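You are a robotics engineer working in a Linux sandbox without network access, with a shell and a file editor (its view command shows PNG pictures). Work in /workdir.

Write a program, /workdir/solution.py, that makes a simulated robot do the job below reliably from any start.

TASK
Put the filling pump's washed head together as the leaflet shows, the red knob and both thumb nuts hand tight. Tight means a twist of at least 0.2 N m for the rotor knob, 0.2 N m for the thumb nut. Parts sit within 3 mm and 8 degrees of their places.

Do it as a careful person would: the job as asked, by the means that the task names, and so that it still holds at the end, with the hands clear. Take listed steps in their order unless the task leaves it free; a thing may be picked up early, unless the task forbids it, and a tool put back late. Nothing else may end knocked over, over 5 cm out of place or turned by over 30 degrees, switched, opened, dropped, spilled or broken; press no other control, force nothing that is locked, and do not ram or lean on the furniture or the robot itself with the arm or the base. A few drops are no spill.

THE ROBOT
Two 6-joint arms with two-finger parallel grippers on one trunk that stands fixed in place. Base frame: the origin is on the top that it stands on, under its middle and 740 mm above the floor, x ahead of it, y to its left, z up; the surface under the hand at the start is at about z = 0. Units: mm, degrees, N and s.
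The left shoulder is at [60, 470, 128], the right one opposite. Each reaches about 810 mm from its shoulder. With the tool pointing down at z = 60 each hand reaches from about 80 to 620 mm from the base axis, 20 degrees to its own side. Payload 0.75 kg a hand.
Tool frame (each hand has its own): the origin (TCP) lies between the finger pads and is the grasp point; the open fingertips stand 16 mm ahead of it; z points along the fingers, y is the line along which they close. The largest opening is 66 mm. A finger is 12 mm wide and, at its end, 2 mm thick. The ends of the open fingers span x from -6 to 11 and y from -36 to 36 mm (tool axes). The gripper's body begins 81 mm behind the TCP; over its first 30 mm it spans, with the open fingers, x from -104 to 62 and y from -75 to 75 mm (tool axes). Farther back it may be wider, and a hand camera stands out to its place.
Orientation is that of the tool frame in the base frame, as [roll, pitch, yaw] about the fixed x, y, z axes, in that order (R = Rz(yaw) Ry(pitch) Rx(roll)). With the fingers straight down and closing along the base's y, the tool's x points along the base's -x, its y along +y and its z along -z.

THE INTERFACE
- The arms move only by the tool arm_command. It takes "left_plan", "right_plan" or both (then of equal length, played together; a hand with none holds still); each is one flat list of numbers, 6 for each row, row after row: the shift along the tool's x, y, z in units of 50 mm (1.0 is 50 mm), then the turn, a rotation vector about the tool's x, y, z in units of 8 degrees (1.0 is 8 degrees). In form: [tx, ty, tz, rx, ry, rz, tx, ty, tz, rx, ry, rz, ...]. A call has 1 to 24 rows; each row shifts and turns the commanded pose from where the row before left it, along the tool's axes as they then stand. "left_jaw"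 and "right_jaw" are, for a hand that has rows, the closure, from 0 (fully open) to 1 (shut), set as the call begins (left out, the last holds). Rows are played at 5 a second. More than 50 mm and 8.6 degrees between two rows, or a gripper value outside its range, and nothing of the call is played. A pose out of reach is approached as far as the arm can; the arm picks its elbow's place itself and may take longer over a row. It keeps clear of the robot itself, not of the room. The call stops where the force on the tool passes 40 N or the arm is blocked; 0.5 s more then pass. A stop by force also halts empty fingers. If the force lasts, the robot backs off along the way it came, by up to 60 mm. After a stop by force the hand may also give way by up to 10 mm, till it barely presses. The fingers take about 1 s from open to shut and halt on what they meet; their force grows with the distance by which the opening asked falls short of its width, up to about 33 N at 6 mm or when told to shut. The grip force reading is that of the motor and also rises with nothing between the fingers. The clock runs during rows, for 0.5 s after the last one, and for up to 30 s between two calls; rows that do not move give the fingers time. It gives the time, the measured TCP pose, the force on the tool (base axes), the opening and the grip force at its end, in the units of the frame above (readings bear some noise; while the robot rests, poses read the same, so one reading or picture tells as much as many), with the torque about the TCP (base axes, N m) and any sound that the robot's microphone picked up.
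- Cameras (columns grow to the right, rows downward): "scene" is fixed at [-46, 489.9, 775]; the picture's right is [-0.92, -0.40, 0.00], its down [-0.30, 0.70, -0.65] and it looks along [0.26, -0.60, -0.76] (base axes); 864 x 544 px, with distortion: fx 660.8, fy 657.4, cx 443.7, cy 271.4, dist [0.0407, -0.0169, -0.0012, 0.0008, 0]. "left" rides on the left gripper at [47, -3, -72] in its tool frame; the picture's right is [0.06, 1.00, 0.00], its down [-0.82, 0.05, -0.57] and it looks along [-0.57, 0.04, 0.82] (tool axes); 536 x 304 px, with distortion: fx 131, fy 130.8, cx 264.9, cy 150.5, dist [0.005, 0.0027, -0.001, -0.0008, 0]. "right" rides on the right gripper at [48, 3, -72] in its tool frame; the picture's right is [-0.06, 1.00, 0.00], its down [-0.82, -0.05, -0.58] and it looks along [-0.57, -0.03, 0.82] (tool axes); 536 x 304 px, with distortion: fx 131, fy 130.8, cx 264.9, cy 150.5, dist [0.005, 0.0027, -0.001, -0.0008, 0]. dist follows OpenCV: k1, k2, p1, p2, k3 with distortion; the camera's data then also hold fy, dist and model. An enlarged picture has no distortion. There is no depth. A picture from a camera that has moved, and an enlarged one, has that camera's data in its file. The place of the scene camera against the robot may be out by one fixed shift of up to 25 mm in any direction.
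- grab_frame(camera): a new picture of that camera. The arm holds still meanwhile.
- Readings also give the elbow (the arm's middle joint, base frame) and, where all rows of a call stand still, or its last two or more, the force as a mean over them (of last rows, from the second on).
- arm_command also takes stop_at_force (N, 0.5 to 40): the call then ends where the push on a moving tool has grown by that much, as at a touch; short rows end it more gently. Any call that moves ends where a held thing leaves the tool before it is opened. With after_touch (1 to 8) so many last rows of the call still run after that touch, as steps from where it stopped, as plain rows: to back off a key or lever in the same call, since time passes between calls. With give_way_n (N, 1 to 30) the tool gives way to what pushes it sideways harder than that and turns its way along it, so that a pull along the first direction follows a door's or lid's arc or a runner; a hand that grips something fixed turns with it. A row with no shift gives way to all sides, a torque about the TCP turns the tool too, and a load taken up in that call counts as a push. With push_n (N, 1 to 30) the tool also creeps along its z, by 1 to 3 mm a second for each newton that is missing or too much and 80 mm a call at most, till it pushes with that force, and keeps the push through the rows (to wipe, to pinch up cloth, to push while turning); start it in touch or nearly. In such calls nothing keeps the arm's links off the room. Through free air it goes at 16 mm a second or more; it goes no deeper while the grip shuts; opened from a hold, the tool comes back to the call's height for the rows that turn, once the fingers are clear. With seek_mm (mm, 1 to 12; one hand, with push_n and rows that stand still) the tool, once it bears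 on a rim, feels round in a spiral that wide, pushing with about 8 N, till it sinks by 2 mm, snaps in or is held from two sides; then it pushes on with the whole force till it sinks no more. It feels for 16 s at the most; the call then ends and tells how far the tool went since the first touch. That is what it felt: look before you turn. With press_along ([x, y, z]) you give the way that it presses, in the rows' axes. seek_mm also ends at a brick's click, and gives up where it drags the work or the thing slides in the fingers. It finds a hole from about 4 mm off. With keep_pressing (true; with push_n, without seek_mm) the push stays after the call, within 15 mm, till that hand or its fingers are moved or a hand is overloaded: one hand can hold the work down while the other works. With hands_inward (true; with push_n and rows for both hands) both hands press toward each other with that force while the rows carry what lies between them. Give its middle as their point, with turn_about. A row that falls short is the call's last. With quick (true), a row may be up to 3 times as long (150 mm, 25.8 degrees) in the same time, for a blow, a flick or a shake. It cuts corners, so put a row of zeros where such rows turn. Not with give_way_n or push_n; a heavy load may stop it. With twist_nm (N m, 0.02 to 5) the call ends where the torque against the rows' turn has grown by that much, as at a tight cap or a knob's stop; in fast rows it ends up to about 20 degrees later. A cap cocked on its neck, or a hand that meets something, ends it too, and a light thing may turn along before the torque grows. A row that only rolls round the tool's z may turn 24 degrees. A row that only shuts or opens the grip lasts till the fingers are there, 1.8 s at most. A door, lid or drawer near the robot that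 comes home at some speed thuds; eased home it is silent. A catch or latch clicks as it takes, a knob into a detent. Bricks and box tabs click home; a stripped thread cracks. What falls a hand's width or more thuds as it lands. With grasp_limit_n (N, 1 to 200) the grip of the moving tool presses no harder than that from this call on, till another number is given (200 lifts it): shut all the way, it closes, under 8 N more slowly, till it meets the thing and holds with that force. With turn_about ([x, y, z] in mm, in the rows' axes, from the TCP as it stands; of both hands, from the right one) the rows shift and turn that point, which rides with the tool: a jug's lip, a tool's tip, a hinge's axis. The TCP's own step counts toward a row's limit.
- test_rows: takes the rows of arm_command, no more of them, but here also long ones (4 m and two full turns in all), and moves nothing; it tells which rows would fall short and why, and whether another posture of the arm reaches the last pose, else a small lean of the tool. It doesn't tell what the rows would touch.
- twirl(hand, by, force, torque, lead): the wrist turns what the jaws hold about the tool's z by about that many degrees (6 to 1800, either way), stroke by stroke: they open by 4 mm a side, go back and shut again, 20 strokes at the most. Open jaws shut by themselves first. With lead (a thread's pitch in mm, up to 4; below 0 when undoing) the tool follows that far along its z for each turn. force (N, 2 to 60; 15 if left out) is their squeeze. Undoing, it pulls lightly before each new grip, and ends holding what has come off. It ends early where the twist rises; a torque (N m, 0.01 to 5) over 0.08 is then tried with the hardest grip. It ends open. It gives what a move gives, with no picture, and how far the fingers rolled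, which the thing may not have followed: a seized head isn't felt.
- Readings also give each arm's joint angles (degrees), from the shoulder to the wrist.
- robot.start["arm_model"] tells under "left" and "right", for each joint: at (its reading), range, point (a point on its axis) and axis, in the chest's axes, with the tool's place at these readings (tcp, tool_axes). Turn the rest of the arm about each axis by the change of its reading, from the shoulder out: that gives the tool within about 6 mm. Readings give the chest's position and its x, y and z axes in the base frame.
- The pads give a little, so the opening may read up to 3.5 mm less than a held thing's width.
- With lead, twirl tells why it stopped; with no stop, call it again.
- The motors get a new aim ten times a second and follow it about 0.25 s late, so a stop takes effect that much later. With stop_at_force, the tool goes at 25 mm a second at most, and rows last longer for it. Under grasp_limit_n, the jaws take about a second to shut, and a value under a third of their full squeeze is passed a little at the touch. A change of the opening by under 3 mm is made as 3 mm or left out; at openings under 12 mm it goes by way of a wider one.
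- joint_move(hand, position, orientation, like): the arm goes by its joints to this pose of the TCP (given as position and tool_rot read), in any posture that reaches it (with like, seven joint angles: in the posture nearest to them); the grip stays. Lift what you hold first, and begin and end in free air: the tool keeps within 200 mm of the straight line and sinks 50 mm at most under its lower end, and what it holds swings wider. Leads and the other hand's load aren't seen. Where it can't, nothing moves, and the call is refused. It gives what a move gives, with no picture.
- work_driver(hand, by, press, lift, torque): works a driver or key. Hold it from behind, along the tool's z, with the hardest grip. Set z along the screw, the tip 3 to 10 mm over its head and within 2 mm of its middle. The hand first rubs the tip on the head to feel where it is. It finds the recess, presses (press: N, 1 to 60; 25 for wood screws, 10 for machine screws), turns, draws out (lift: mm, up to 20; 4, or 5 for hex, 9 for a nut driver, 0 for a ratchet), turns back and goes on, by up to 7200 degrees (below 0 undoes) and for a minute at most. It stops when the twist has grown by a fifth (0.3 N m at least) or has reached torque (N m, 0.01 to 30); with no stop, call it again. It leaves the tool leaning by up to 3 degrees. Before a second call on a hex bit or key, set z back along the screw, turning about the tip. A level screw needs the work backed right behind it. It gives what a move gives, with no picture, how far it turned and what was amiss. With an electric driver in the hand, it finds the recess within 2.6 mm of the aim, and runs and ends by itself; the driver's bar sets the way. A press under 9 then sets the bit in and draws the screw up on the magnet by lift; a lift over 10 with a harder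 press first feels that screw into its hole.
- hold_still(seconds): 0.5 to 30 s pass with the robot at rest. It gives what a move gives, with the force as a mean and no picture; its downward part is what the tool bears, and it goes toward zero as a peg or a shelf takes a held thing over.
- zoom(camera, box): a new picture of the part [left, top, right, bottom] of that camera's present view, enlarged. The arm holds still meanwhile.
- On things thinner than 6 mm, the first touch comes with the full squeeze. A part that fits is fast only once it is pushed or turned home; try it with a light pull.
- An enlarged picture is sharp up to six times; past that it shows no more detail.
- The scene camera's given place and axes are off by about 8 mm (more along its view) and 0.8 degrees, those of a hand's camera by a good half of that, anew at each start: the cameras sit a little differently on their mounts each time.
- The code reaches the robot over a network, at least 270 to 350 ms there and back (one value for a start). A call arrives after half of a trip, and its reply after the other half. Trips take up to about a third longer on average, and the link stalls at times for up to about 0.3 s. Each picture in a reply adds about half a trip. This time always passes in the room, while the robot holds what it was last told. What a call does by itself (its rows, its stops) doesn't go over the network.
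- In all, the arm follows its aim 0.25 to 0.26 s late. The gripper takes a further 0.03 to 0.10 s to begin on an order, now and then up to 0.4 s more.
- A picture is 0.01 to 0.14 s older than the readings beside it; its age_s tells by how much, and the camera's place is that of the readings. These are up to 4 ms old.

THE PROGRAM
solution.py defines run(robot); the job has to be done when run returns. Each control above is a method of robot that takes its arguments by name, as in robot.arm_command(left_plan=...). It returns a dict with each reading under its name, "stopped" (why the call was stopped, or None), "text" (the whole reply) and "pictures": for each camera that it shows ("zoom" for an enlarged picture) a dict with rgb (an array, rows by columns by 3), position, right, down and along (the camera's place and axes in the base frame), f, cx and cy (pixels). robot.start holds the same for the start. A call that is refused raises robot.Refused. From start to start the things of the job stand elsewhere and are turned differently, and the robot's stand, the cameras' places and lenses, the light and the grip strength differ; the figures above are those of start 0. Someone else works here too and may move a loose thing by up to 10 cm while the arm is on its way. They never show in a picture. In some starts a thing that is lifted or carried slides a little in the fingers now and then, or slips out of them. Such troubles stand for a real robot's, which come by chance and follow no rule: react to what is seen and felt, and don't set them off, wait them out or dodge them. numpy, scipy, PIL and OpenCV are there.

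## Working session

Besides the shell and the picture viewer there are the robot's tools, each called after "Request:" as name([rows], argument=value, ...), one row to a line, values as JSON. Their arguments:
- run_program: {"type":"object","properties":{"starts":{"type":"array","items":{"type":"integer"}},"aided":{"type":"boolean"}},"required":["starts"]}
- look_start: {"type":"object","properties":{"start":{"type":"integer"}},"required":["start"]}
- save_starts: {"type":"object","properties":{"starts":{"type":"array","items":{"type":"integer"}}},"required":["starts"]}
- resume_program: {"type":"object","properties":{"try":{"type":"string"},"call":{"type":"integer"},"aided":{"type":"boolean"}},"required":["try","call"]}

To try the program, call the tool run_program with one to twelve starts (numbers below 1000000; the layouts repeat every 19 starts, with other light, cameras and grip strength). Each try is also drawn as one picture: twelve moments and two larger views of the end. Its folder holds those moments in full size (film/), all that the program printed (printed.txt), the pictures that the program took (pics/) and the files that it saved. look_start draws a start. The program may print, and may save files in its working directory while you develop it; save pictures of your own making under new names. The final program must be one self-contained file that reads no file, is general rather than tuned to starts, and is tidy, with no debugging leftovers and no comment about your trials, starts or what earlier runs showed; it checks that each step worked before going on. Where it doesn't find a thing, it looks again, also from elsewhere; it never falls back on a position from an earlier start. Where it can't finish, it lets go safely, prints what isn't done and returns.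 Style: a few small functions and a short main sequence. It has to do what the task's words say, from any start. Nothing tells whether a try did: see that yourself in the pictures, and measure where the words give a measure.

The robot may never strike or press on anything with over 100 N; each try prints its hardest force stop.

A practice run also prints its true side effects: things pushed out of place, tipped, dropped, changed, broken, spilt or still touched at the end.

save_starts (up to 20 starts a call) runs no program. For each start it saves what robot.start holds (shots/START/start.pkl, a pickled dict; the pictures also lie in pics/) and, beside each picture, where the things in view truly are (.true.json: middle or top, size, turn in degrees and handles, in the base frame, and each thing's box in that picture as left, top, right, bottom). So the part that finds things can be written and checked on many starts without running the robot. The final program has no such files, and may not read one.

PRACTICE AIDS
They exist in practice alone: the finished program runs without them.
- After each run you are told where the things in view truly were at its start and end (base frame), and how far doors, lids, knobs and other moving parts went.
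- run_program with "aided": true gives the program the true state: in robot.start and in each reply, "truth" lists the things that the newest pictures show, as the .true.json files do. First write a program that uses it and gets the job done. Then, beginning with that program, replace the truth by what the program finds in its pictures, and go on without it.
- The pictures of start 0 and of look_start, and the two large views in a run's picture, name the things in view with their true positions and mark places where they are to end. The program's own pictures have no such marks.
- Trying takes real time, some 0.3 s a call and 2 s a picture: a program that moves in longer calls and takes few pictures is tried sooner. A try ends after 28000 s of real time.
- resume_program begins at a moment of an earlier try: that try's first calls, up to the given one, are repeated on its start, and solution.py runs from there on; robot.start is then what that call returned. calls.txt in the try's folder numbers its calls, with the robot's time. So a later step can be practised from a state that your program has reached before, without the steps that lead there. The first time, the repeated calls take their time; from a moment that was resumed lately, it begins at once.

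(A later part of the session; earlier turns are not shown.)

Request:
run_program(starts=[83,84,85,86,87,88,89,90,91,92,93,94])

```text
start 83: the program ran to its end; ended at 1122 s after 810 calls; force stops 0; side effects: none; picture: runs/038_start83/film.png
truly, at the start (base frame, mm): filling pump middle [225.0, -50.0, 62.0], turned -90.0 degrees; pump rotor middle [124.0, 108.0, 26.0], turned 0.0 degrees; pump roller middle [260.0, 95.0, 16.0], turned -87.0 degrees; pump roller middle [322.0, 157.0, 16.0], turned -54.0 degrees; pump roller middle [340.0, 211.0, 10.0], turned 125.0 degrees; pump roller middle [213.0, 164.0, 16.0], turned 76.0 degrees; rotor disc middle [333.0, 104.0, 10.0], turned 95.0 degrees; tube track middle [302.0, -218.0, 29.0], turned -92.0 degrees; pump cover middle [164.0, -287.0, 19.0], turned -123.0 degrees; rotor knob middle [271.0, 141.0, 16.0], turned -28.0 degrees; thumb nut middle [113.0, 229.0, 10.0], turned 149.0 degrees; thumb nut middle [232.0, 230.0, 13.0], turned -144.0 degrees; filling pump leaflet middle [513.0, -87.0, 133.0], turned -94.0 degrees; teal t-shirt middle [493.0, 378.0, 44.0], its own corners (two of the hem, then the upper outer ends) [[587.0, 386.0, 4.0], [482.0, 359.0, 2.0], [573.0, 507.0, 12.0], [562.0, 318.0, 1.0]], the middle of its top edge [383.0, 410.0, 5.0], 12% lying open; rotor parts board middle [225.0, 165.0, 8.0], turned -90.0 degrees; track parts board middle [235.0, -265.0, 3.0], turned -90.0 degrees
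truly, at the end (base frame, mm): filling pump middle [225.0, -50.0, 62.0], turned -90.0 degrees; pump rotor middle [225.0, -50.0, 84.0], turned 0.0 degrees; pump roller middle [243.0, -50.0, 86.0], turned -16.0 degrees; pump roller middle [207.0, -49.0, 86.0], turned -173.0 degrees; pump roller middle [225.0, -32.0, 86.0], turned 49.0 degrees; pump roller middle [225.0, -68.0, 86.0], turned 46.0 degrees; rotor disc middle [224.0, -49.0, 101.0], turned -1.0 degrees; tube track middle [254.0, -49.0, 85.0], turned -90.0 degrees; pump cover middle [230.0, -50.0, 120.0], turned -90.0 degrees; rotor knob middle [225.0, -50.0, 116.0], turned 20.0 degrees; thumb nut middle [231.0, 0.0, 120.0], turned -149.0 degrees; thumb nut middle [231.0, -100.0, 120.0], turned -76.0 degrees; teal t-shirt middle [493.0, 378.0, 44.0], its own corners (two of the hem, then the upper outer ends) [[587.0, 386.0, 4.0], [482.0, 359.0, 2.0], [573.0, 507.0, 12.0], [562.0, 318.0, 1.0]], the middle of its top edge [383.0, 410.0, 5.0], 12% lying open; track parts board middle [235.0, -265.0, 3.0], turned -90.0 degrees; green t-shirt middle [482.0, -494.0, 46.0], its own corners (two of the hem, then the upper outer ends) [[383.0, -451.0, 2.0], [415.0, -469.0, 1.0], [385.0, -533.0, 30.0], [385.0, -519.0, 4.0]], the middle of its top edge [540.0, -515.0, 79.0], 12% lying open; rotor parts board middle [225.0, 165.0, 8.0], turned -90.0 degrees

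start 84: the program ran to its end; ended at 1213 s after 756 calls; force stops 0; side effects: none; picture: runs/038_start84/film.png
truly, at the start (base frame, mm): filling pump middle [340.0, 4.0, 62.0], turned -6.0 degrees; pump rotor middle [404.0, 291.0, 26.0], turned -10.0 degrees; pump roller middle [261.0, 126.0, 16.0], turned 33.0 degrees; pump roller middle [257.0, 291.0, 16.0], turned 141.0 degrees; pump roller middle [368.0, 230.0, 16.0], turned -106.0 degrees; pump roller middle [221.0, 149.0, 16.0], turned -164.0 degrees; rotor disc middle [380.0, 170.0, 11.0], turned -110.0 degrees; tube track middle [404.0, -215.0, 29.0], turned -90.0 degrees; pump cover middle [253.0, -258.0, 19.0], turned 176.0 degrees; rotor knob middle [254.0, 227.0, 16.0], turned 77.0 degrees; thumb nut middle [316.0, 228.0, 13.0], turned 95.0 degrees; thumb nut middle [303.0, 151.0, 13.0], turned -149.0 degrees; rotor parts board middle [325.0, 215.0, 8.0], turned -90.0 degrees; teal t-shirt middle [593.0, 427.0, 44.0], its own corners (two of the hem, then the upper outer ends) [[687.0, 436.0, 4.0], [583.0, 408.0, 2.0], [674.0, 556.0, 12.0], [662.0, 368.0, 1.0]], the middle of its top edge [483.0, 460.0, 5.0], 12% lying open; green t-shirt middle [581.0, -444.0, 46.0], its own corners (two of the hem, then the upper outer ends) [[483.0, -401.0, 2.0], [515.0, -420.0, 1.0], [485.0, -484.0, 30.0], [485.0, -469.0, 4.0]], the middle of its top edge [640.0, -465.0, 79.0], 12% lying open; track parts board middle [335.0, -215.0, 3.0], turned -90.0 degrees
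truly, at the end (base frame, mm): filling pump middle [342.0, 7.0, 62.0], turned -4.0 degrees; pump rotor middle [342.0, 7.0, 84.0], turned -4.0 degrees; pump roller middle [360.0, 6.0, 86.0], turned 89.0 degrees; pump roller middle [324.0, 8.0, 86.0], turned 2.0 degrees; pump roller middle [341.0, -12.0, 86.0], turned 116.0 degrees; pump roller middle [344.0, 25.0, 86.0], turned -18.0 degrees; rotor disc middle [342.0, 7.0, 101.0], turned 85.0 degrees; tube track middle [343.0, 35.0, 85.0], turned -4.0 degrees; pump cover middle [342.0, 11.0, 120.0], turned -4.0 degrees; rotor knob middle [342.0, 7.0, 116.0], turned 165.0 degrees; thumb nut middle [392.0, 9.0, 120.0], turned -151.0 degrees; thumb nut middle [292.0, 16.0, 120.0], turned -174.0 degrees; rotor parts board middle [325.0, 216.0, 8.0], turned -90.0 degrees; track parts board middle [335.0, -215.0, 3.0], turned -90.0 degrees; green t-shirt middle [581.0, -444.0, 46.0], its own corners (two of the hem, then the upper outer ends) [[483.0, -401.0, 2.0], [515.0, -420.0, 1.0], [485.0, -484.0, 30.0], [485.0, -469.0, 4.0]], the middle of its top edge [640.0, -465.0, 79.0], 12% lying open; teal t-shirt middle [593.0, 427.0, 44.0], its own corners (two of the hem, then the upper outer ends) [[687.0, 436.0, 4.0], [583.0, 408.0, 2.0], [674.0, 556.0, 12.0], [662.0, 368.0, 1.0]], the middle of its top edge [483.0, 460.0, 5.0], 12% lying open

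start 85: the program ran to its end; ended at 1414 s after 946 calls; force stops 0; side effects: none; picture: runs/038_start85/film.png
truly, at the start (base frame, mm): filling pump middle [171.0, -37.0, 62.0], turned -89.0 degrees; pump rotor middle [265.0, 258.0, 26.0], turned 32.0 degrees; pump roller middle [138.0, 259.0, 16.0], turned -115.0 degrees; pump roller middle [177.0, 175.0, 16.0], turned 169.0 degrees; pump roller middle [278.0, 121.0, 16.0], turned 67.0 degrees; pump roller middle [50.0, 174.0, 8.0], turned 85.0 degrees; rotor disc middle [197.0, 102.0, 11.0], turned 91.0 degrees; tube track middle [308.0, -327.0, 29.0], turned 14.0 degrees; pump cover middle [117.0, -287.0, 19.0], turned -68.0 degrees; rotor knob middle [75.0, 216.0, 16.0], turned 32.0 degrees; thumb nut middle [248.0, 182.0, 13.0], turned -91.0 degrees; thumb nut middle [80.0, 134.0, 13.0], turned 93.0 degrees; teal t-shirt middle [443.0, 377.0, 44.0], its own corners (two of the hem, then the upper outer ends) [[537.0, 386.0, 4.0], [433.0, 358.0, 2.0], [524.0, 506.0, 12.0], [512.0, 318.0, 1.0]], the middle of its top edge [333.0, 410.0, 5.0], 12% lying open; green t-shirt middle [431.0, -494.0, 46.0], its own corners (two of the hem, then the upper outer ends) [[333.0, -451.0, 2.0], [365.0, -470.0, 1.0], [335.0, -534.0, 30.0], [335.0, -519.0, 4.0]], the middle of its top edge [490.0, -515.0, 79.0], 12% lying open; rotor parts board middle [175.0, 165.0, 8.0], turned -90.0 degrees; track parts board middle [185.0, -265.0, 3.0], turned -90.0 degrees
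truly, at the end (base frame, mm): filling pump middle [170.0, -37.0, 62.0], turned -89.0 degrees; pump rotor middle [170.0, -37.0, 84.0], turned -89.0 degrees; pump roller middle [170.0, -19.0, 86.0], turned 37.0 degrees; pump roller middle [151.0, -37.0, 86.0], turned 68.0 degrees; rotor disc middle [170.0, -37.0, 101.0], turned 0.0 degrees; tube track middle [200.0, -37.0, 85.0], turned -89.0 degrees; pump cover middle [176.0, -37.0, 120.0], turned -89.0 degrees; rotor knob middle [170.0, -37.0, 116.0], turned -36.0 degrees; thumb nut middle [175.0, 13.0, 120.0], turned 178.0 degrees; thumb nut middle [178.0, -87.0, 120.0], turned 71.0 degrees; teal t-shirt middle [443.0, 377.0, 44.0], its own corners (two of the hem, then the upper outer ends) [[537.0, 386.0, 4.0], [433.0, 358.0, 2.0], [524.0, 506.0, 12.0], [512.0, 318.0, 1.0]], the middle of its top edge [333.0, 410.0, 5.0], 12% lying open; green t-shirt middle [431.0, -494.0, 46.0], its own corners (two of the hem, then the upper outer ends) [[333.0, -451.0, 2.0], [365.0, -470.0, 1.0], [335.0, -534.0, 30.0], [335.0, -519.0, 4.0]], the middle of its top edge [490.0, -515.0, 79.0], 12% lying open; track parts board middle [185.0, -265.0, 3.0], turned -90.0 degrees; rotor parts board middle [175.0, 164.0, 8.0], turned -90.0 degrees; filling pump leaflet middle [453.0, -17.0, 133.0], turned -86.0 degrees
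trying again: the disc has slipped in the fingers

start 86: the program ran to its end; ended at 1246 s after 850 calls; force stops 0; side effects: none; picture: runs/038_start86/film.png
truly, at the start (base frame, mm): filling pump middle [275.0, -50.0, 62.0], turned -90.0 degrees; pump rotor middle [330.0, 210.0, 26.0], turned -78.0 degrees; pump roller middle [373.0, 268.0, 10.0], turned -159.0 degrees; pump roller middle [265.0, 125.0, 16.0], turned -132.0 degrees; pump roller middle [210.0, 278.0, 8.0], turned 10.0 degrees; pump roller middle [304.0, 51.0, 8.0], turned 178.0 degrees; rotor disc middle [375.0, 80.0, 11.0], turned -99.0 degrees; tube track middle [365.0, -228.0, 29.0], turned 77.0 degrees; pump cover middle [210.0, -293.0, 19.0], turned 137.0 degrees; rotor knob middle [267.0, 225.0, 16.0], turned -90.0 degrees; thumb nut middle [171.0, 188.0, 13.0], turned 144.0 degrees; thumb nut middle [251.0, 168.0, 13.0], turned 99.0 degrees; rotor parts board middle [275.0, 165.0, 8.0], turned -90.0 degrees; teal t-shirt middle [543.0, 378.0, 44.0], its own corners (two of the hem, then the upper outer ends) [[637.0, 386.0, 4.0], [532.0, 359.0, 2.0], [623.0, 507.0, 12.0], [612.0, 318.0, 1.0]], the middle of its top edge [433.0, 410.0, 5.0], 12% lying open; track parts board middle [287.0, -267.0, 3.0], turned -93.0 degrees; filling pump leaflet middle [556.0, 23.0, 133.0], turned -90.0 degrees
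truly, at the end (base frame, mm): filling pump middle [275.0, -50.0, 62.0], turned -90.0 degrees; pump rotor middle [275.0, -50.0, 84.0], turned -180.0 degrees; pump roller middle [293.0, -49.0, 86.0], turned 67.0 degrees; pump roller middle [275.0, -68.0, 86.0], turned -103.0 degrees; pump roller middle [257.0, -50.0, 86.0], turned -54.0 degrees; pump roller middle [275.0, -31.0, 86.0], turned -54.0 degrees; rotor disc middle [274.0, -49.0, 101.0], turned 90.0 degrees; tube track middle [304.0, -50.0, 85.0], turned -90.0 degrees; pump cover middle [280.0, -50.0, 120.0], turned -90.0 degrees; rotor knob middle [275.0, -50.0, 116.0], turned -75.0 degrees; thumb nut middle [281.0, 0.0, 120.0], turned 21.0 degrees; thumb nut middle [281.0, -100.0, 120.0], turned -10.0 degrees; track parts board middle [287.0, -267.0, 3.0], turned -93.0 degrees; teal t-shirt middle [543.0, 378.0, 44.0], its own corners (two of the hem, then the upper outer ends) [[637.0, 386.0, 4.0], [532.0, 359.0, 2.0], [623.0, 507.0, 12.0], [612.0, 318.0, 1.0]], the middle of its top edge [433.0, 410.0, 5.0], 12% lying open; green t-shirt middle [532.0, -494.0, 46.0], its own corners (two of the hem, then the upper outer ends) [[433.0, -451.0, 2.0], [465.0, -469.0, 1.0], [435.0, -533.0, 30.0], [435.0, -519.0, 4.0]], the middle of its top edge [590.0, -515.0, 79.0], 12% lying open; rotor parts board middle [274.0, 165.0, 8.0], turned -90.0 degrees

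start 87: the program ran to its end; ended at 1294 s after 907 calls; force stops 0; side effects: none; picture: runs/038_start87/film.png
truly, at the start (base frame, mm): filling pump middle [225.0, -50.0, 62.0], turned -90.0 degrees; pump rotor middle [316.0, 244.0, 26.0], turned -14.0 degrees; pump roller middle [187.0, 85.0, 16.0], turned -67.0 degrees; pump roller middle [102.0, 240.0, 8.0], turned -84.0 degrees; pump roller middle [222.0, 125.0, 16.0], turned 108.0 degrees; pump roller middle [133.0, 104.0, 16.0], turned 47.0 degrees; rotor disc middle [298.0, 95.0, 11.0], turned 24.0 degrees; tube track middle [304.0, -265.0, 29.0], turned -90.0 degrees; pump cover middle [166.0, -230.0, 19.0], turned -58.0 degrees; rotor knob middle [244.0, 202.0, 16.0], turned 2.0 degrees; thumb nut middle [321.0, 162.0, 13.0], turned 63.0 degrees; thumb nut middle [111.0, 176.0, 8.0], turned -62.0 degrees; green t-shirt middle [481.0, -494.0, 46.0], its own corners (two of the hem, then the upper outer ends) [[383.0, -451.0, 2.0], [415.0, -470.0, 1.0], [385.0, -534.0, 30.0], [385.0, -519.0, 4.0]], the middle of its top edge [540.0, -515.0, 79.0], 12% lying open; teal t-shirt middle [493.0, 377.0, 44.0], its own corners (two of the hem, then the upper outer ends) [[587.0, 386.0, 4.0], [483.0, 358.0, 2.0], [574.0, 506.0, 12.0], [562.0, 318.0, 1.0]], the middle of its top edge [383.0, 410.0, 5.0], 12% lying open; track parts board middle [235.0, -265.0, 3.0], turned -90.0 degrees; rotor parts board middle [225.0, 165.0, 8.0], turned -90.0 degrees
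truly, at the end (base frame, mm): filling pump middle [225.0, -46.0, 62.0], turned -89.0 degrees; pump rotor middle [225.0, -46.0, 84.0], turned -89.0 degrees; pump roller middle [243.0, -45.0, 86.0], turned 27.0 degrees; pump roller middle [225.0, -63.0, 86.0], turned 97.0 degrees; rotor disc middle [224.0, -45.0, 101.0], turned 1.0 degrees; tube track middle [254.0, -46.0, 85.0], turned -89.0 degrees; pump cover middle [230.0, -46.0, 120.0], turned -89.0 degrees; rotor knob middle [225.0, -46.0, 116.0], turned 21.0 degrees; thumb nut middle [232.0, -96.0, 120.0], turned -180.0 degrees; thumb nut middle [230.0, 4.0, 120.0], turned 179.0 degrees; teal t-shirt middle [493.0, 377.0, 44.0], its own corners (two of the hem, then the upper outer ends) [[587.0, 386.0, 4.0], [483.0, 358.0, 2.0], [574.0, 506.0, 12.0], [562.0, 318.0, 1.0]], the middle of its top edge [383.0, 410.0, 5.0], 12% lying open; track parts board middle [235.0, -265.0, 3.0], turned -90.0 degrees; green t-shirt middle [481.0, -494.0, 46.0], its own corners (two of the hem, then the upper outer ends) [[383.0, -451.0, 2.0], [415.0, -470.0, 1.0], [385.0, -534.0, 30.0], [385.0, -519.0, 4.0]], the middle of its top edge [540.0, -515.0, 79.0], 12% lying open; rotor parts board middle [225.0, 165.0, 8.0], turned -90.0 degrees; filling pump leaflet middle [497.0, -27.0, 133.0], turned -92.0 degrees
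trying again: the roller isn't where it was

start 88: the program ran to its end; ended at 1294 s after 885 calls; force stops 0; side effects: none; picture: runs/038_start88/film.png
truly, at the start (base frame, mm): filling pump middle [224.0, -51.0, 62.0], turned -85.0 degrees; pump rotor middle [328.0, 199.0, 26.0], turned 22.0 degrees; pump roller middle [108.0, 118.0, 8.0], turned 90.0 degrees; pump roller middle [255.0, 202.0, 16.0], turned -149.0 degrees; pump roller middle [165.0, 258.0, 16.0], turned 93.0 degrees; pump roller middle [112.0, 255.0, 10.0], turned -47.0 degrees; rotor disc middle [281.0, 117.0, 11.0], turned -111.0 degrees; tube track middle [329.0, -230.0, 29.0], turned 91.0 degrees; pump cover middle [118.0, -279.0, 18.0], turned 149.0 degrees; rotor knob middle [207.0, 285.0, 12.0], turned 10.0 degrees; thumb nut middle [156.0, 79.0, 13.0], turned -91.0 degrees; thumb nut middle [218.0, 104.0, 13.0], turned -91.0 degrees; filling pump leaflet middle [499.0, -73.0, 133.0], turned -95.0 degrees; rotor parts board middle [227.0, 164.0, 8.0], turned -91.0 degrees; track parts board middle [235.0, -265.0, 3.0], turned -90.0 degrees; teal t-shirt middle [493.0, 377.0, 44.0], its own corners (two of the hem, then the upper outer ends) [[587.0, 386.0, 4.0], [483.0, 358.0, 2.0], [574.0, 506.0, 12.0], [562.0, 318.0, 1.0]], the middle of its top edge [383.0, 410.0, 5.0], 12% lying open
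truly, at the end (base frame, mm): filling pump middle [224.0, -51.0, 62.0], turned -86.0 degrees; pump rotor middle [224.0, -51.0, 84.0], turned 4.0 degrees; pump roller middle [206.0, -52.0, 86.0], turned -140.0 degrees; pump roller middle [225.0, -69.0, 86.0], turned -172.0 degrees; pump roller middle [243.0, -50.0, 86.0], turned 23.0 degrees; rotor disc middle [224.0, -51.0, 101.0], turned 94.0 degrees; tube track middle [253.0, -49.0, 85.0], turned -85.0 degrees; pump cover middle [229.0, -51.0, 120.0], turned -86.0 degrees; rotor knob middle [224.0, -51.0, 116.0], turned 115.0 degrees; thumb nut middle [234.0, -101.0, 120.0], turned 152.0 degrees; thumb nut middle [227.0, -1.0, 120.0], turned -28.0 degrees; teal t-shirt middle [493.0, 377.0, 44.0], its own corners (two of the hem, then the upper outer ends) [[587.0, 386.0, 4.0], [483.0, 358.0, 2.0], [574.0, 506.0, 12.0], [562.0, 318.0, 1.0]], the middle of its top edge [383.0, 410.0, 5.0], 12% lying open; track parts board middle [235.0, -265.0, 3.0], turned -90.0 degrees; green t-shirt middle [481.0, -494.0, 46.0], its own corners (two of the hem, then the upper outer ends) [[383.0, -451.0, 2.0], [415.0, -470.0, 1.0], [385.0, -534.0, 30.0], [385.0, -519.0, 4.0]], the middle of its top edge [540.0, -515.0, 79.0], 12% lying open; rotor parts board middle [227.0, 164.0, 8.0], turned -91.0 degrees; filling pump leaflet middle [499.0, -73.0, 133.0], turned -95.0 degrees

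start 89: the program ran to its end; ended at 1262 s after 864 calls; force stops 0; side effects: none; picture: runs/038_start89/film.png
truly, at the start (base frame, mm): filling pump middle [198.0, -44.0, 62.0], turned 87.0 degrees; pump rotor middle [292.0, 240.0, 24.0], turned 23.0 degrees; pump roller middle [129.0, 176.0, 16.0], turned 120.0 degrees; pump roller middle [138.0, 279.0, 8.0], turned 175.0 degrees; pump roller middle [73.0, 203.0, 16.0], turned -73.0 degrees; pump roller middle [240.0, 81.0, 16.0], turned 86.0 degrees; rotor disc middle [264.0, 148.0, 11.0], turned -129.0 degrees; tube track middle [244.0, -212.0, 29.0], turned -14.0 degrees; pump cover middle [82.0, -292.0, 19.0], turned -32.0 degrees; rotor knob middle [81.0, 104.0, 16.0], turned 156.0 degrees; thumb nut middle [167.0, 165.0, 13.0], turned -90.0 degrees; thumb nut middle [79.0, 160.0, 13.0], turned -169.0 degrees; teal t-shirt middle [443.0, 377.0, 44.0], its own corners (two of the hem, then the upper outer ends) [[537.0, 386.0, 4.0], [433.0, 358.0, 2.0], [524.0, 506.0, 12.0], [512.0, 318.0, 1.0]], the middle of its top edge [333.0, 410.0, 5.0], 12% lying open; green t-shirt middle [431.0, -494.0, 46.0], its own corners (two of the hem, then the upper outer ends) [[333.0, -451.0, 2.0], [365.0, -470.0, 1.0], [335.0, -534.0, 30.0], [335.0, -519.0, 4.0]], the middle of its top edge [490.0, -515.0, 79.0], 12% lying open; rotor parts board middle [175.0, 165.0, 8.0], turned -90.0 degrees; track parts board middle [181.0, -266.0, 3.0], turned -87.0 degrees
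truly, at the end (base frame, mm): filling pump middle [198.0, -44.0, 62.0], turned 87.0 degrees; pump rotor middle [198.0, -44.0, 84.0], turned 88.0 degrees; pump roller middle [180.0, -43.0, 86.0], turned -155.0 degrees; rotor disc middle [198.0, -44.0, 101.0], turned 87.0 degrees; tube track middle [169.0, -43.0, 85.0], turned 87.0 degrees; pump cover middle [193.0, -45.0, 120.0], turned 87.0 degrees; rotor knob middle [198.0, -44.0, 116.0], turned -13.0 degrees; thumb nut middle [195.0, 6.0, 120.0], turned -43.0 degrees; thumb nut middle [189.0, -94.0, 120.0], turned 146.0 degrees; teal t-shirt middle [443.0, 377.0, 44.0], its own corners (two of the hem, then the upper outer ends) [[537.0, 386.0, 4.0], [433.0, 358.0, 2.0], [524.0, 506.0, 12.0], [512.0, 318.0, 1.0]], the middle of its top edge [333.0, 410.0, 5.0], 12% lying open; green t-shirt middle [431.0, -494.0, 46.0], its own corners (two of the hem, then the upper outer ends) [[333.0, -451.0, 2.0], [365.0, -470.0, 1.0], [335.0, -534.0, 30.0], [335.0, -519.0, 4.0]], the middle of its top edge [490.0, -515.0, 79.0], 12% lying open; track parts board middle [181.0, -266.0, 3.0], turned -87.0 degrees; rotor parts board middle [173.0, 165.0, 8.0], turned -90.0 degrees; filling pump leaflet middle [462.0, -69.0, 133.0], turned -92.0 degrees

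start 90: the program ran to its end; ended at 1437 s after 937 calls; force stops 0; side effects: none; picture: runs/038_start90/film.png
truly, at the start (base frame, mm): filling pump middle [226.0, -55.0, 62.0], turned -85.0 degrees; pump rotor middle [282.0, 256.0, 26.0], turned -64.0 degrees; pump roller middle [151.0, 277.0, 8.0], turned -3.0 degrees; pump roller middle [111.0, 161.0, 10.0], turned 176.0 degrees; pump roller middle [165.0, 142.0, 16.0], turned -90.0 degrees; pump roller middle [148.0, 89.0, 16.0], turned -25.0 degrees; rotor disc middle [341.0, 177.0, 9.0], turned -4.0 degrees; tube track middle [317.0, -265.0, 29.0], turned 84.0 degrees; pump cover middle [126.0, -242.0, 19.0], turned 17.0 degrees; rotor knob middle [106.0, 211.0, 10.0], turned 42.0 degrees; thumb nut middle [217.0, 165.0, 13.0], turned -90.0 degrees; thumb nut middle [217.0, 105.0, 13.0], turned -90.0 degrees; green t-shirt middle [481.0, -494.0, 46.0], its own corners (two of the hem, then the upper outer ends) [[383.0, -451.0, 2.0], [415.0, -470.0, 1.0], [385.0, -534.0, 30.0], [385.0, -519.0, 4.0]], the middle of its top edge [540.0, -515.0, 79.0], 12% lying open; teal t-shirt middle [493.0, 377.0, 44.0], its own corners (two of the hem, then the upper outer ends) [[587.0, 386.0, 4.0], [483.0, 358.0, 2.0], [574.0, 506.0, 12.0], [562.0, 318.0, 1.0]], the middle of its top edge [383.0, 410.0, 5.0], 12% lying open; rotor parts board middle [225.0, 165.0, 8.0], turned -90.0 degrees; track parts board middle [235.0, -265.0, 3.0], turned -90.0 degrees
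truly, at the end (base frame, mm): filling pump middle [231.0, -74.0, 62.0], turned -95.0 degrees; pump rotor middle [231.0, -74.0, 84.0], turned -95.0 degrees; pump roller middle [214.0, -72.0, 86.0], turned -70.0 degrees; pump roller middle [230.0, -92.0, 86.0], turned -109.0 degrees; rotor disc middle [232.0, -74.0, 101.0], turned -95.0 degrees; tube track middle [260.0, -76.0, 85.0], turned -95.0 degrees; pump cover middle [236.0, -74.0, 120.0], turned -95.0 degrees; rotor knob middle [231.0, -74.0, 116.0], turned -125.0 degrees; thumb nut middle [233.0, -124.0, 120.0], turned 171.0 degrees; thumb nut middle [241.0, -24.0, 120.0], turned 138.0 degrees; teal t-shirt middle [493.0, 377.0, 44.0], its own corners (two of the hem, then the upper outer ends) [[587.0, 386.0, 4.0], [483.0, 358.0, 2.0], [574.0, 506.0, 12.0], [562.0, 318.0, 1.0]], the middle of its top edge [383.0, 410.0, 5.0], 12% lying open; track parts board middle [235.0, -265.0, 3.0], turned -90.0 degrees; green t-shirt middle [481.0, -494.0, 46.0], its own corners (two of the hem, then the upper outer ends) [[383.0, -451.0, 2.0], [415.0, -470.0, 1.0], [385.0, -534.0, 30.0], [385.0, -519.0, 4.0]], the middle of its top edge [540.0, -515.0, 79.0], 12% lying open; rotor parts board middle [225.0, 166.0, 8.0], turned -90.0 degrees; filling pump leaflet middle [518.0, -106.0, 133.0], turned -89.0 degrees
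trying again: the thumb nut doesn't sit in its place

start 91: the program ran to its end; ended at 1804 s after 1294 calls; force stops 0; side effects: none; picture: runs/038_start91/film.png
truly, at the start (base frame, mm): filling pump middle [189.0, -55.0, 62.0], turned 98.0 degrees; pump rotor middle [334.0, 228.0, 25.0], turned -78.0 degrees; pump roller middle [150.0, 189.0, 16.0], turned -87.0 degrees; pump roller middle [234.0, 278.0, 8.0], turned 171.0 degrees; pump roller middle [248.0, 195.0, 16.0], turned 133.0 degrees; pump roller middle [141.0, 109.0, 16.0], turned 35.0 degrees; rotor disc middle [332.0, 123.0, 10.0], turned -115.0 degrees; tube track middle [315.0, -251.0, 29.0], turned 79.0 degrees; pump cover middle [133.0, -281.0, 19.0], turned 97.0 degrees; rotor knob middle [205.0, 199.0, 16.0], turned -57.0 degrees; thumb nut middle [115.0, 246.0, 11.0], turned -169.0 degrees; thumb nut middle [168.0, 253.0, 13.0], turned -140.0 degrees; rotor parts board middle [225.0, 165.0, 8.0], turned -90.0 degrees; teal t-shirt middle [493.0, 377.0, 44.0], its own corners (two of the hem, then the upper outer ends) [[587.0, 386.0, 4.0], [483.0, 358.0, 2.0], [574.0, 506.0, 12.0], [562.0, 318.0, 1.0]], the middle of its top edge [383.0, 410.0, 5.0], 12% lying open; green t-shirt middle [481.0, -494.0, 46.0], its own corners (two of the hem, then the upper outer ends) [[383.0, -451.0, 2.0], [415.0, -470.0, 1.0], [385.0, -534.0, 30.0], [385.0, -519.0, 4.0]], the middle of its top edge [540.0, -515.0, 79.0], 12% lying open; track parts board middle [235.0, -265.0, 3.0], turned -90.0 degrees
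truly, at the end (base frame, mm): filling pump middle [189.0, -55.0, 62.0], turned 98.0 degrees; pump rotor middle [189.0, -55.0, 84.0], turned -172.0 degrees; pump roller middle [207.0, -52.0, 86.0], turned -179.0 degrees; pump roller middle [186.0, -37.0, 86.0], turned 31.0 degrees; rotor disc middle [188.0, -54.0, 101.0], turned -173.0 degrees; tube track middle [160.0, -58.0, 85.0], turned 98.0 degrees; pump cover middle [184.0, -56.0, 120.0], turned 98.0 degrees; rotor knob middle [189.0, -55.0, 116.0], turned -18.0 degrees; thumb nut middle [176.0, -6.0, 120.0], turned -140.0 degrees; thumb nut middle [190.0, -105.0, 120.0], turned 115.0 degrees; teal t-shirt middle [493.0, 377.0, 42.0], its own corners (two of the hem, then the upper outer ends) [[587.0, 386.0, 3.0], [482.0, 358.0, 2.0], [573.0, 507.0, 12.0], [562.0, 318.0, 1.0]], the middle of its top edge [383.0, 410.0, 5.0], 12% lying open; track parts board middle [235.0, -265.0, 3.0], turned -90.0 degrees; green t-shirt middle [481.0, -494.0, 46.0], its own corners (two of the hem, then the upper outer ends) [[383.0, -451.0, 2.0], [415.0, -470.0, 1.0], [385.0, -534.0, 30.0], [385.0, -519.0, 4.0]], the middle of its top edge [540.0, -515.0, 79.0], 12% lying open; rotor parts board middle [225.0, 165.0, 8.0], turned -90.0 degrees; filling pump leaflet middle [524.0, -95.0, 133.0], turned -91.0 degrees
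trying again: the thumb nut doesn't sit in its place
trying again: the thumb nut isn't seen in the hand
trying again: the thumb nut doesn't sit in its place
trying again: no thumb nut was found

start 92: the program ran to its end; ended at 1308 s after 915 calls; force stops 0; side effects: none; picture: runs/038_start92/film.png
truly, at the start (base frame, mm): filling pump middle [228.0, -45.0, 62.0], turned -88.0 degrees; pump rotor middle [297.0, 246.0, 26.0], turned 105.0 degrees; pump roller middle [210.0, 117.0, 16.0], turned -174.0 degrees; pump roller middle [128.0, 279.0, 8.0], turned 6.0 degrees; pump roller middle [250.0, 82.0, 16.0], turned 175.0 degrees; pump roller middle [137.0, 97.0, 16.0], turned 89.0 degrees; rotor disc middle [321.0, 163.0, 11.0], turned -3.0 degrees; tube track middle [268.0, -280.0, 29.0], turned -120.0 degrees; pump cover middle [117.0, -327.0, 19.0], turned -58.0 degrees; rotor knob middle [190.0, 241.0, 16.0], turned 100.0 degrees; thumb nut middle [217.0, 165.0, 13.0], turned -90.0 degrees; thumb nut middle [115.0, 184.0, 11.0], turned 66.0 degrees; teal t-shirt middle [493.0, 377.0, 44.0], its own corners (two of the hem, then the upper outer ends) [[587.0, 386.0, 4.0], [483.0, 358.0, 2.0], [574.0, 506.0, 12.0], [562.0, 318.0, 1.0]], the middle of its top edge [383.0, 410.0, 5.0], 12% lying open; green t-shirt middle [481.0, -494.0, 46.0], its own corners (two of the hem, then the upper outer ends) [[383.0, -451.0, 2.0], [415.0, -470.0, 1.0], [385.0, -534.0, 30.0], [385.0, -519.0, 4.0]], the middle of its top edge [540.0, -515.0, 79.0], 12% lying open; track parts board middle [235.0, -265.0, 3.0], turned -90.0 degrees; rotor parts board middle [225.0, 165.0, 8.0], turned -90.0 degrees
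truly, at the end (base frame, mm): filling pump middle [228.0, -45.0, 62.0], turned -88.0 degrees; pump rotor middle [228.0, -45.0, 84.0], turned 92.0 degrees; pump roller middle [210.0, -45.0, 86.0], turned 26.0 degrees; pump roller middle [247.0, -44.0, 86.0], turned -110.0 degrees; rotor disc middle [228.0, -45.0, 101.0], turned -179.0 degrees; tube track middle [258.0, -44.0, 85.0], turned -88.0 degrees; pump cover middle [234.0, -45.0, 120.0], turned -88.0 degrees; rotor knob middle [228.0, -45.0, 116.0], turned 119.0 degrees; thumb nut middle [236.0, -95.0, 120.0], turned 75.0 degrees; thumb nut middle [233.0, 5.0, 120.0], turned 83.0 degrees; track parts board middle [235.0, -265.0, 3.0], turned -90.0 degrees; teal t-shirt middle [493.0, 377.0, 44.0], its own corners (two of the hem, then the upper outer ends) [[587.0, 386.0, 4.0], [483.0, 358.0, 2.0], [574.0, 506.0, 12.0], [562.0, 318.0, 1.0]], the middle of its top edge [383.0, 410.0, 5.0], 12% lying open; green t-shirt middle [481.0, -494.0, 46.0], its own corners (two of the hem, then the upper outer ends) [[383.0, -451.0, 2.0], [415.0, -470.0, 1.0], [385.0, -534.0, 30.0], [385.0, -519.0, 4.0]], the middle of its top edge [540.0, -515.0, 79.0], 12% lying open; rotor parts board middle [229.0, 162.0, 8.0], turned -90.0 degrees; filling pump leaflet middle [493.0, -134.0, 133.0], turned -86.0 degrees
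trying again: the cover has slipped in the fingers
trying again: the cover isn't where it was

start 93: the program ran to its end; ended at 1322 s after 822 calls; force stops 0; side effects: none; picture: runs/038_start93/film.png
truly, at the start (base frame, mm): filling pump middle [352.0, -51.0, 62.0], turned 167.0 degrees; pump rotor middle [394.0, 216.0, 26.0], turned -145.0 degrees; pump roller middle [205.0, 185.0, 8.0], turned 91.0 degrees; pump roller middle [210.0, 133.0, 10.0], turned -92.0 degrees; pump roller middle [265.0, 142.0, 16.0], turned -90.0 degrees; pump roller middle [215.0, 270.0, 10.0], turned 100.0 degrees; rotor disc middle [380.0, 120.0, 11.0], turned -110.0 degrees; tube track middle [398.0, -283.0, 29.0], turned 58.0 degrees; pump cover middle [269.0, -317.0, 19.0], turned -86.0 degrees; rotor knob middle [295.0, 225.0, 16.0], turned 111.0 degrees; thumb nut middle [317.0, 165.0, 13.0], turned -90.0 degrees; thumb nut middle [295.0, 100.0, 13.0], turned 20.0 degrees; rotor parts board middle [325.0, 165.0, 8.0], turned -90.0 degrees; teal t-shirt middle [593.0, 377.0, 44.0], its own corners (two of the hem, then the upper outer ends) [[687.0, 386.0, 4.0], [583.0, 358.0, 2.0], [674.0, 506.0, 12.0], [662.0, 318.0, 1.0]], the middle of its top edge [483.0, 410.0, 5.0], 12% lying open; track parts board middle [335.0, -261.0, 3.0], turned -90.0 degrees; green t-shirt middle [581.0, -494.0, 46.0], its own corners (two of the hem, then the upper outer ends) [[483.0, -451.0, 2.0], [515.0, -470.0, 1.0], [485.0, -534.0, 30.0], [485.0, -519.0, 4.0]], the middle of its top edge [640.0, -515.0, 79.0], 12% lying open
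truly, at the end (base frame, mm): filling pump middle [353.0, -53.0, 62.0], turned 165.0 degrees; pump rotor middle [353.0, -53.0, 84.0], turned 75.0 degrees; pump roller middle [348.0, -71.0, 86.0], turned -158.0 degrees; pump roller middle [371.0, -58.0, 86.0], turned 73.0 degrees; pump roller middle [335.0, -49.0, 86.0], turned 106.0 degrees; pump roller middle [358.0, -36.0, 86.0], turned -127.0 degrees; rotor disc middle [352.0, -53.0, 101.0], turned -15.0 degrees; tube track middle [346.0, -81.0, 85.0], turned 165.0 degrees; pump cover middle [352.0, -58.0, 120.0], turned 165.0 degrees; rotor knob middle [353.0, -53.0, 116.0], turned -5.0 degrees; thumb nut middle [303.0, -46.0, 120.0], turned -99.0 degrees; thumb nut middle [400.0, -72.0, 120.0], turned -76.0 degrees; track parts board middle [335.0, -261.0, 3.0], turned -90.0 degrees; rotor parts board middle [324.0, 166.0, 8.0], turned -90.0 degrees; teal t-shirt middle [593.0, 377.0, 44.0], its own corners (two of the hem, then the upper outer ends) [[687.0, 386.0, 4.0], [583.0, 358.0, 2.0], [674.0, 506.0, 12.0], [662.0, 318.0, 1.0]], the middle of its top edge [483.0, 410.0, 5.0], 12% lying open; green t-shirt middle [581.0, -494.0, 46.0], its own corners (two of the hem, then the upper outer ends) [[483.0, -451.0, 2.0], [515.0, -470.0, 1.0], [485.0, -534.0, 30.0], [485.0, -519.0, 4.0]], the middle of its top edge [640.0, -515.0, 79.0], 12% lying open

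start 94: the program ran to its end; ended at 1313 s after 895 calls; force stops 0; side effects: none; picture: runs/038_start94/film.png
truly, at the start (base frame, mm): filling pump middle [183.0, 2.0, 62.0], turned -173.0 degrees; pump rotor middle [280.0, 260.0, 26.0], turned -78.0 degrees; pump roller middle [165.0, 282.0, 16.0], turned -90.0 degrees; pump roller middle [142.0, 139.0, 16.0], turned -97.0 degrees; pump roller middle [174.0, 204.0, 16.0], turned 166.0 degrees; pump roller middle [126.0, 221.0, 16.0], turned -44.0 degrees; rotor disc middle [296.0, 170.0, 11.0], turned 79.0 degrees; tube track middle [304.0, -204.0, 29.0], turned -90.0 degrees; pump cover middle [163.0, -288.0, 19.0], turned 146.0 degrees; rotor knob middle [125.0, 332.0, 12.0], turned -161.0 degrees; thumb nut middle [217.0, 215.0, 13.0], turned -90.0 degrees; thumb nut middle [184.0, 151.0, 13.0], turned -122.0 degrees; green t-shirt middle [481.0, -444.0, 46.0], its own corners (two of the hem, then the upper outer ends) [[383.0, -401.0, 2.0], [415.0, -420.0, 1.0], [385.0, -484.0, 30.0], [385.0, -469.0, 4.0]], the middle of its top edge [540.0, -465.0, 79.0], 12% lying open; rotor parts board middle [225.0, 215.0, 8.0], turned -90.0 degrees; teal t-shirt middle [493.0, 427.0, 44.0], its own corners (two of the hem, then the upper outer ends) [[587.0, 436.0, 4.0], [483.0, 408.0, 2.0], [574.0, 556.0, 12.0], [562.0, 368.0, 1.0]], the middle of its top edge [383.0, 460.0, 5.0], 12% lying open; track parts board middle [235.0, -204.0, 3.0], turned -90.0 degrees
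truly, at the end (base frame, mm): filling pump middle [183.0, 2.0, 62.0], turned -173.0 degrees; pump rotor middle [183.0, 2.0, 84.0], turned 96.0 degrees; pump roller middle [186.0, -17.0, 86.0], turned -129.0 degrees; pump roller middle [165.0, -1.0, 86.0], turned -58.0 degrees; pump roller middle [202.0, 3.0, 86.0], turned -99.0 degrees; pump roller middle [181.0, 20.0, 86.0], turned -37.0 degrees; rotor disc middle [184.0, 1.0, 101.0], turned 6.0 degrees; tube track middle [187.0, -26.0, 85.0], turned -173.0 degrees; pump cover middle [184.0, -3.0, 120.0], turned -173.0 degrees; rotor knob middle [183.0, 2.0, 116.0], turned 103.0 degrees; thumb nut middle [134.0, -10.0, 120.0], turned -19.0 degrees; thumb nut middle [233.0, 2.0, 120.0], turned 46.0 degrees; teal t-shirt middle [493.0, 427.0, 44.0], its own corners (two of the hem, then the upper outer ends) [[587.0, 436.0, 4.0], [483.0, 408.0, 2.0], [574.0, 556.0, 12.0], [562.0, 368.0, 1.0]], the middle of its top edge [383.0, 460.0, 5.0], 12% lying open; green t-shirt middle [481.0, -444.0, 46.0], its own corners (two of the hem, then the upper outer ends) [[383.0, -401.0, 2.0], [415.0, -420.0, 1.0], [385.0, -484.0, 30.0], [385.0, -469.0, 4.0]], the middle of its top edge [540.0, -465.0, 79.0], 12% lying open; rotor parts board middle [224.0, 215.0, 8.0], turned -90.0 degrees; track parts board middle [235.0, -204.0, 3.0], turned -90.0 degrees
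```

```bash
cd /workdir; ls runs/038_start90 runs/038_start90/film; ls runs/038_start90/pics | wc -l; head -c 1500 runs/038_start90/calls.txt; echo; cat runs/038_start90/printed.txt
```

```text
runs/038_start90:
calls.txt
film
film.png
pics
printed.txt
solution.py

runs/038_start90/film:
00_0s.png
01_39s.png
02_84s.png
03_148s.png
04_234s.png
05_327s.png
06_507s.png
07_696s.png
08_858s.png
09_1007s.png
10_1245s.png
11_1437s.png
404
1 0.9 s joint_move
2 1.2 s zoom
3 1.9 s test_rows
4 3.9 s arm_command
5 4.9 s joint_move
6 5.3 s zoom
7 6.0 s test_rows
8 7.9 s arm_command
9 8.3 s zoom
10 10.2 s test_rows
11 13.3 s arm_command
12 14.3 s arm_command
13 14.6 s zoom
14 15.6 s test_rows
15 19.1 s arm_command
16 20.1 s arm_command
17 20.5 s zoom
18 21.2 s test_rows
19 24.7 s arm_command
20 25.1 s zoom
21 25.9 s test_rows
22 29.2 s arm_command
23 30.3 s arm_command
24 30.6 s zoom
25 31.4 s test_rows
26 34.9 s arm_command
27 35.2 s test_rows
28 38.7 s arm_command
29 39.7 s arm_command
30 40.0 s zoom
31 41.0 s test_rows
32 44.3 s arm_command
33 45.3 s arm_command
34 45.7 s zoom
35 46.5 s test_rows
36 50.0 s arm_command
37 50.3 s zoom
38 51.2 s test_rows
39 54.7 s arm_command
40 55.8 s arm_command
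41 56.1 s zoom
42 57.0 s test_rows
43 62.4 s arm_command
44 63.0 s test_rows
45 65.2 s arm_command
46 65.6 s zoom
47 67.8 s test_rows
48 70.0 s arm_command
49 70.3 s test_rows
50 72.5 s arm_command
51 72.9 s zoom
52 78.6 s zoom
53 83.8 s zoom
54 86.2 s test_rows
55 87.8 s arm_command
56 88.2 s zoom
57 101.0 s zoom
58 101.8 s zoom
59 102.5 s zoom
60 105.2 s zoom
61 105.8 s zoom
62 106.5 s test_rows
63 108.1 s arm_command
64 108.4 s zoom
65 118.4 s zoom
66 122.5 s zoom
67 123.2 s zoom
68 125.6 s zoom
69 126.2 s test_rows
70 127.9 s arm_command
71 128.2 s zoom
72 140.0 s zoom
73 140.7 s zoom
74 142.9 s zoom
75 143.4 s test_rows
76 145.9 s arm_command
77 146.3 s test_rows
78 148.5 s arm_command
79 148.8 s zoom
80 154.4 s zoom

trying again: the thumb nut doesn't sit in its place
```

View /workdir/runs/038_start90/film.png

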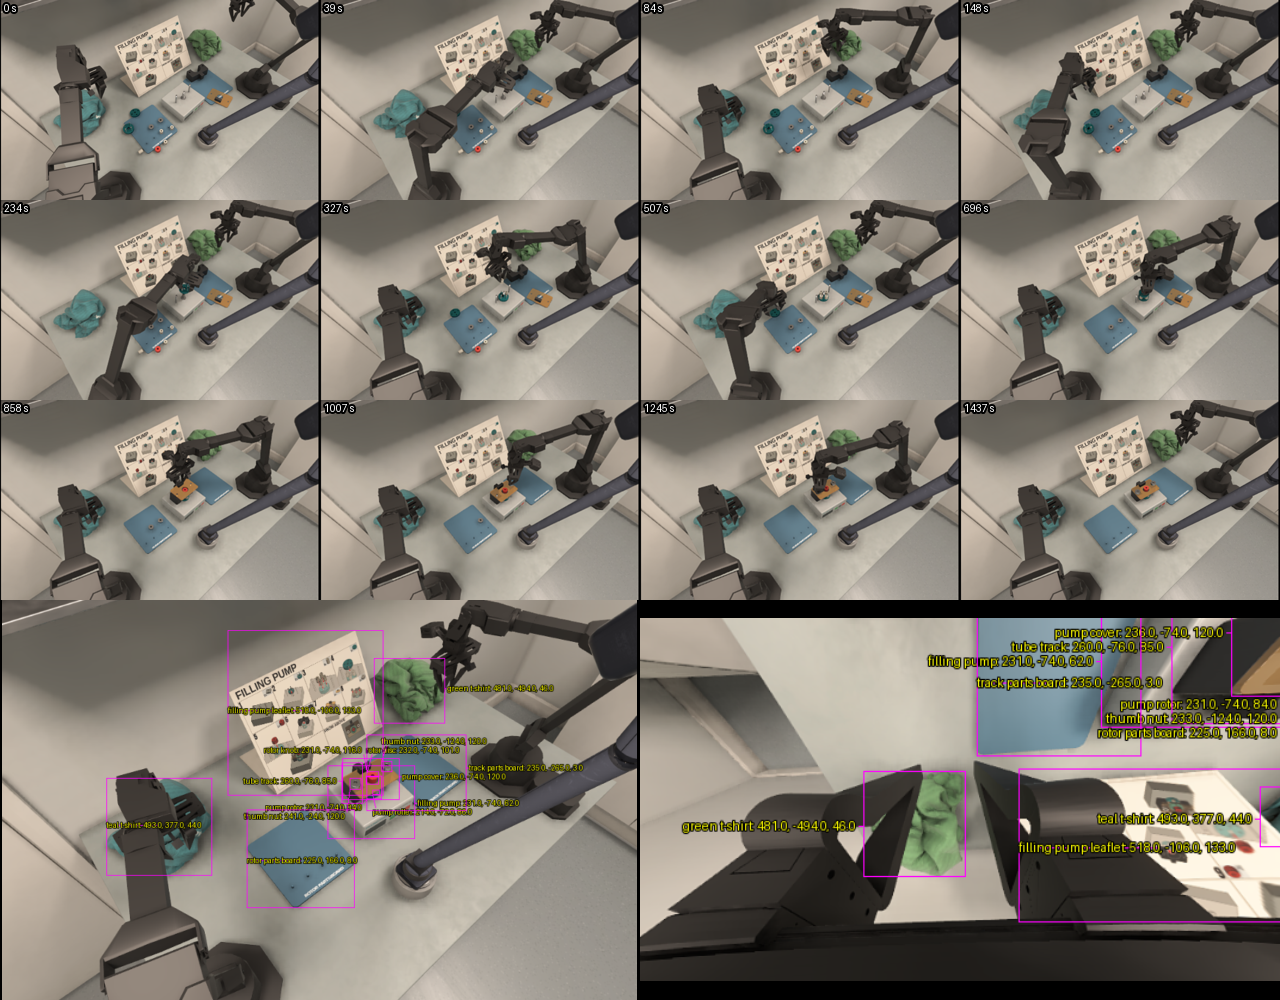

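View /workdir/runs/038_start91/film.png

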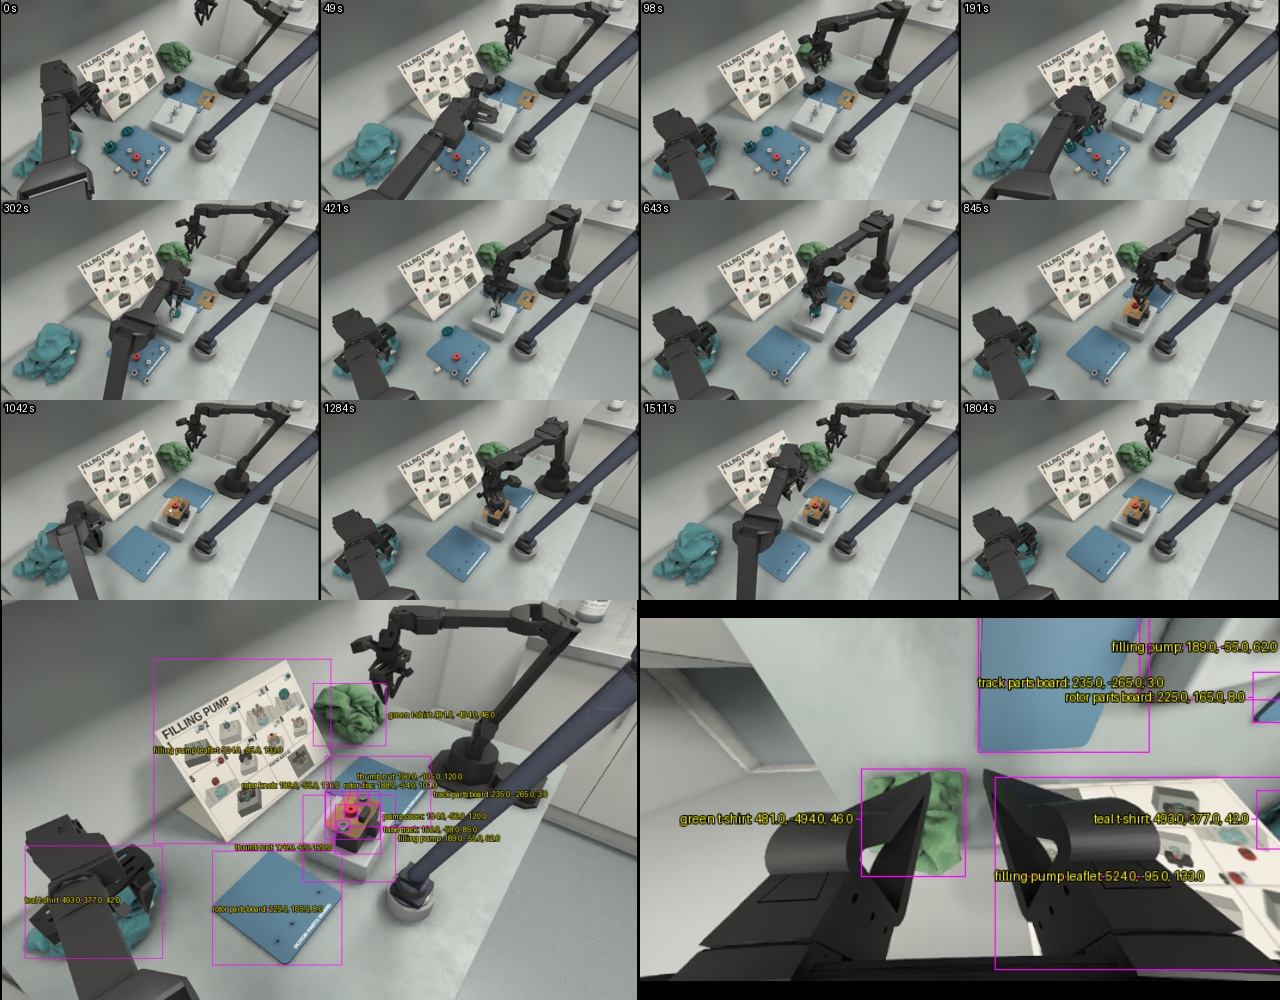

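```bash
cd /workdir; ls runs/038_start91/pics | sed -n '1,6p;300,306p'; cat runs/038_start91/pics/$(ls runs/038_start91/pics | grep json | sed -n 150p); awk '$2>930 && $2<1130' runs/038_start91/calls.txt | awk '{printf "%s:%s:%s ",$1,int($2),substr($4,1,1)}'; ls runs/038_start91/film
```

```text
000_left.json
000_left.png
000_right.json
000_right.png
000_scene.json
000_scene.png
225_zoom.png
226_zoom.json
226_zoom.png
253_zoom.json
253_zoom.png
264_zoom.json
264_zoom.png
{"position": [177.5, 4.2, 211.9], "right": [0.9866, 0.1323, 0.0956], "down": [0.0562, -0.8252, 0.562], "along": [0.1532, -0.5491, -0.8216], "f": 277.3, "cx": 272.2, "cy": 209.6, "age_s": 0.085}736:932:a 737:932:z 738:934:z 739:935:j 740:936:j 741:937:t 742:940:a 743:941:z 744:942:z 745:943:t 746:946:a 747:947:z 748:949:z 749:949:t 750:950:t 751:950:t 752:951:t 753:951:t 754:951:t 755:952:t 756:952:t 757:952:t 758:956:a 759:956:t 760:959:a 761:961:a 762:961:z 763:962:t 764:962:t 765:963:t 766:963:t 767:964:a 768:965:a 769:966:a 770:968:a 771:969:a 772:970:z 773:971:j 774:972:j 775:973:j 776:974:a 777:976:a 778:976:t 779:979:a 780:979:z 781:981:z 782:981:t 783:985:a 784:985:t 785:989:a 786:989:z 787:991:z 788:991:t 789:995:a 790:995:t 791:997:a 792:998:z 793:1001:z 794:1001:z 795:1002:z 796:1003:t 797:1003:t 798:1004:t 799:1004:t 800:1004:t 801:1005:t 802:1005:t 803:1010:a 804:1011:a 805:1011:z 806:1012:t 807:1013:t 808:1013:t 809:1018:a 810:1019:a 811:1019:z 812:1021:t 813:1021:t 814:1022:t 815:1023:a 816:1024:a 817:1025:a 818:1026:a 819:1028:a 820:1028:z 821:1029:t 822:1034:a 823:1036:a 824:1038:a 825:1038:z 826:1039:a 827:1040:a 828:1041:a 829:1042:a 830:1044:a 831:1045:a 832:1046:j 833:1047:t 834:1053:a 835:1055:a 836:1057:a 837:1057:z 838:1059:a 839:1060:a 840:1061:a 841:1062:a 842:1064:a 843:1064:z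 844:1065:t 845:1070:a 846:1071:a 847:1071:z 848:1073:a 849:1074:a 850:1075:a 851:1076:a 852:1077:a 853:1079:a 854:1080:j 855:1081:t 856:1081:t 857:1081:t 858:1085:a 859:1086:a 860:1086:z 861:1088:t 862:1088:t 863:1090:a 864:1091:a 865:1092:a 866:1093:a 867:1095:a 868:1095:z 869:1096:t 870:1098:a 871:1099:a 872:1100:z 873:1100:z 874:1102:a 875:1102:z 876:1103:z 877:1104:a 878:1105:a 879:1106:a 880:1107:a 881:1108:a 882:1109:a 883:1123:a 884:1124:j 885:1125:j 886:1126:z 887:1126:z 888:1128:a 889:1129:a 00_0s.png
01_49s.png
02_98s.png
03_191s.png
04_302s.png
05_421s.png
06_643s.png
07_845s.png
08_1042s.png
09_1284s.png
10_1511s.png
11_1804s.png
```

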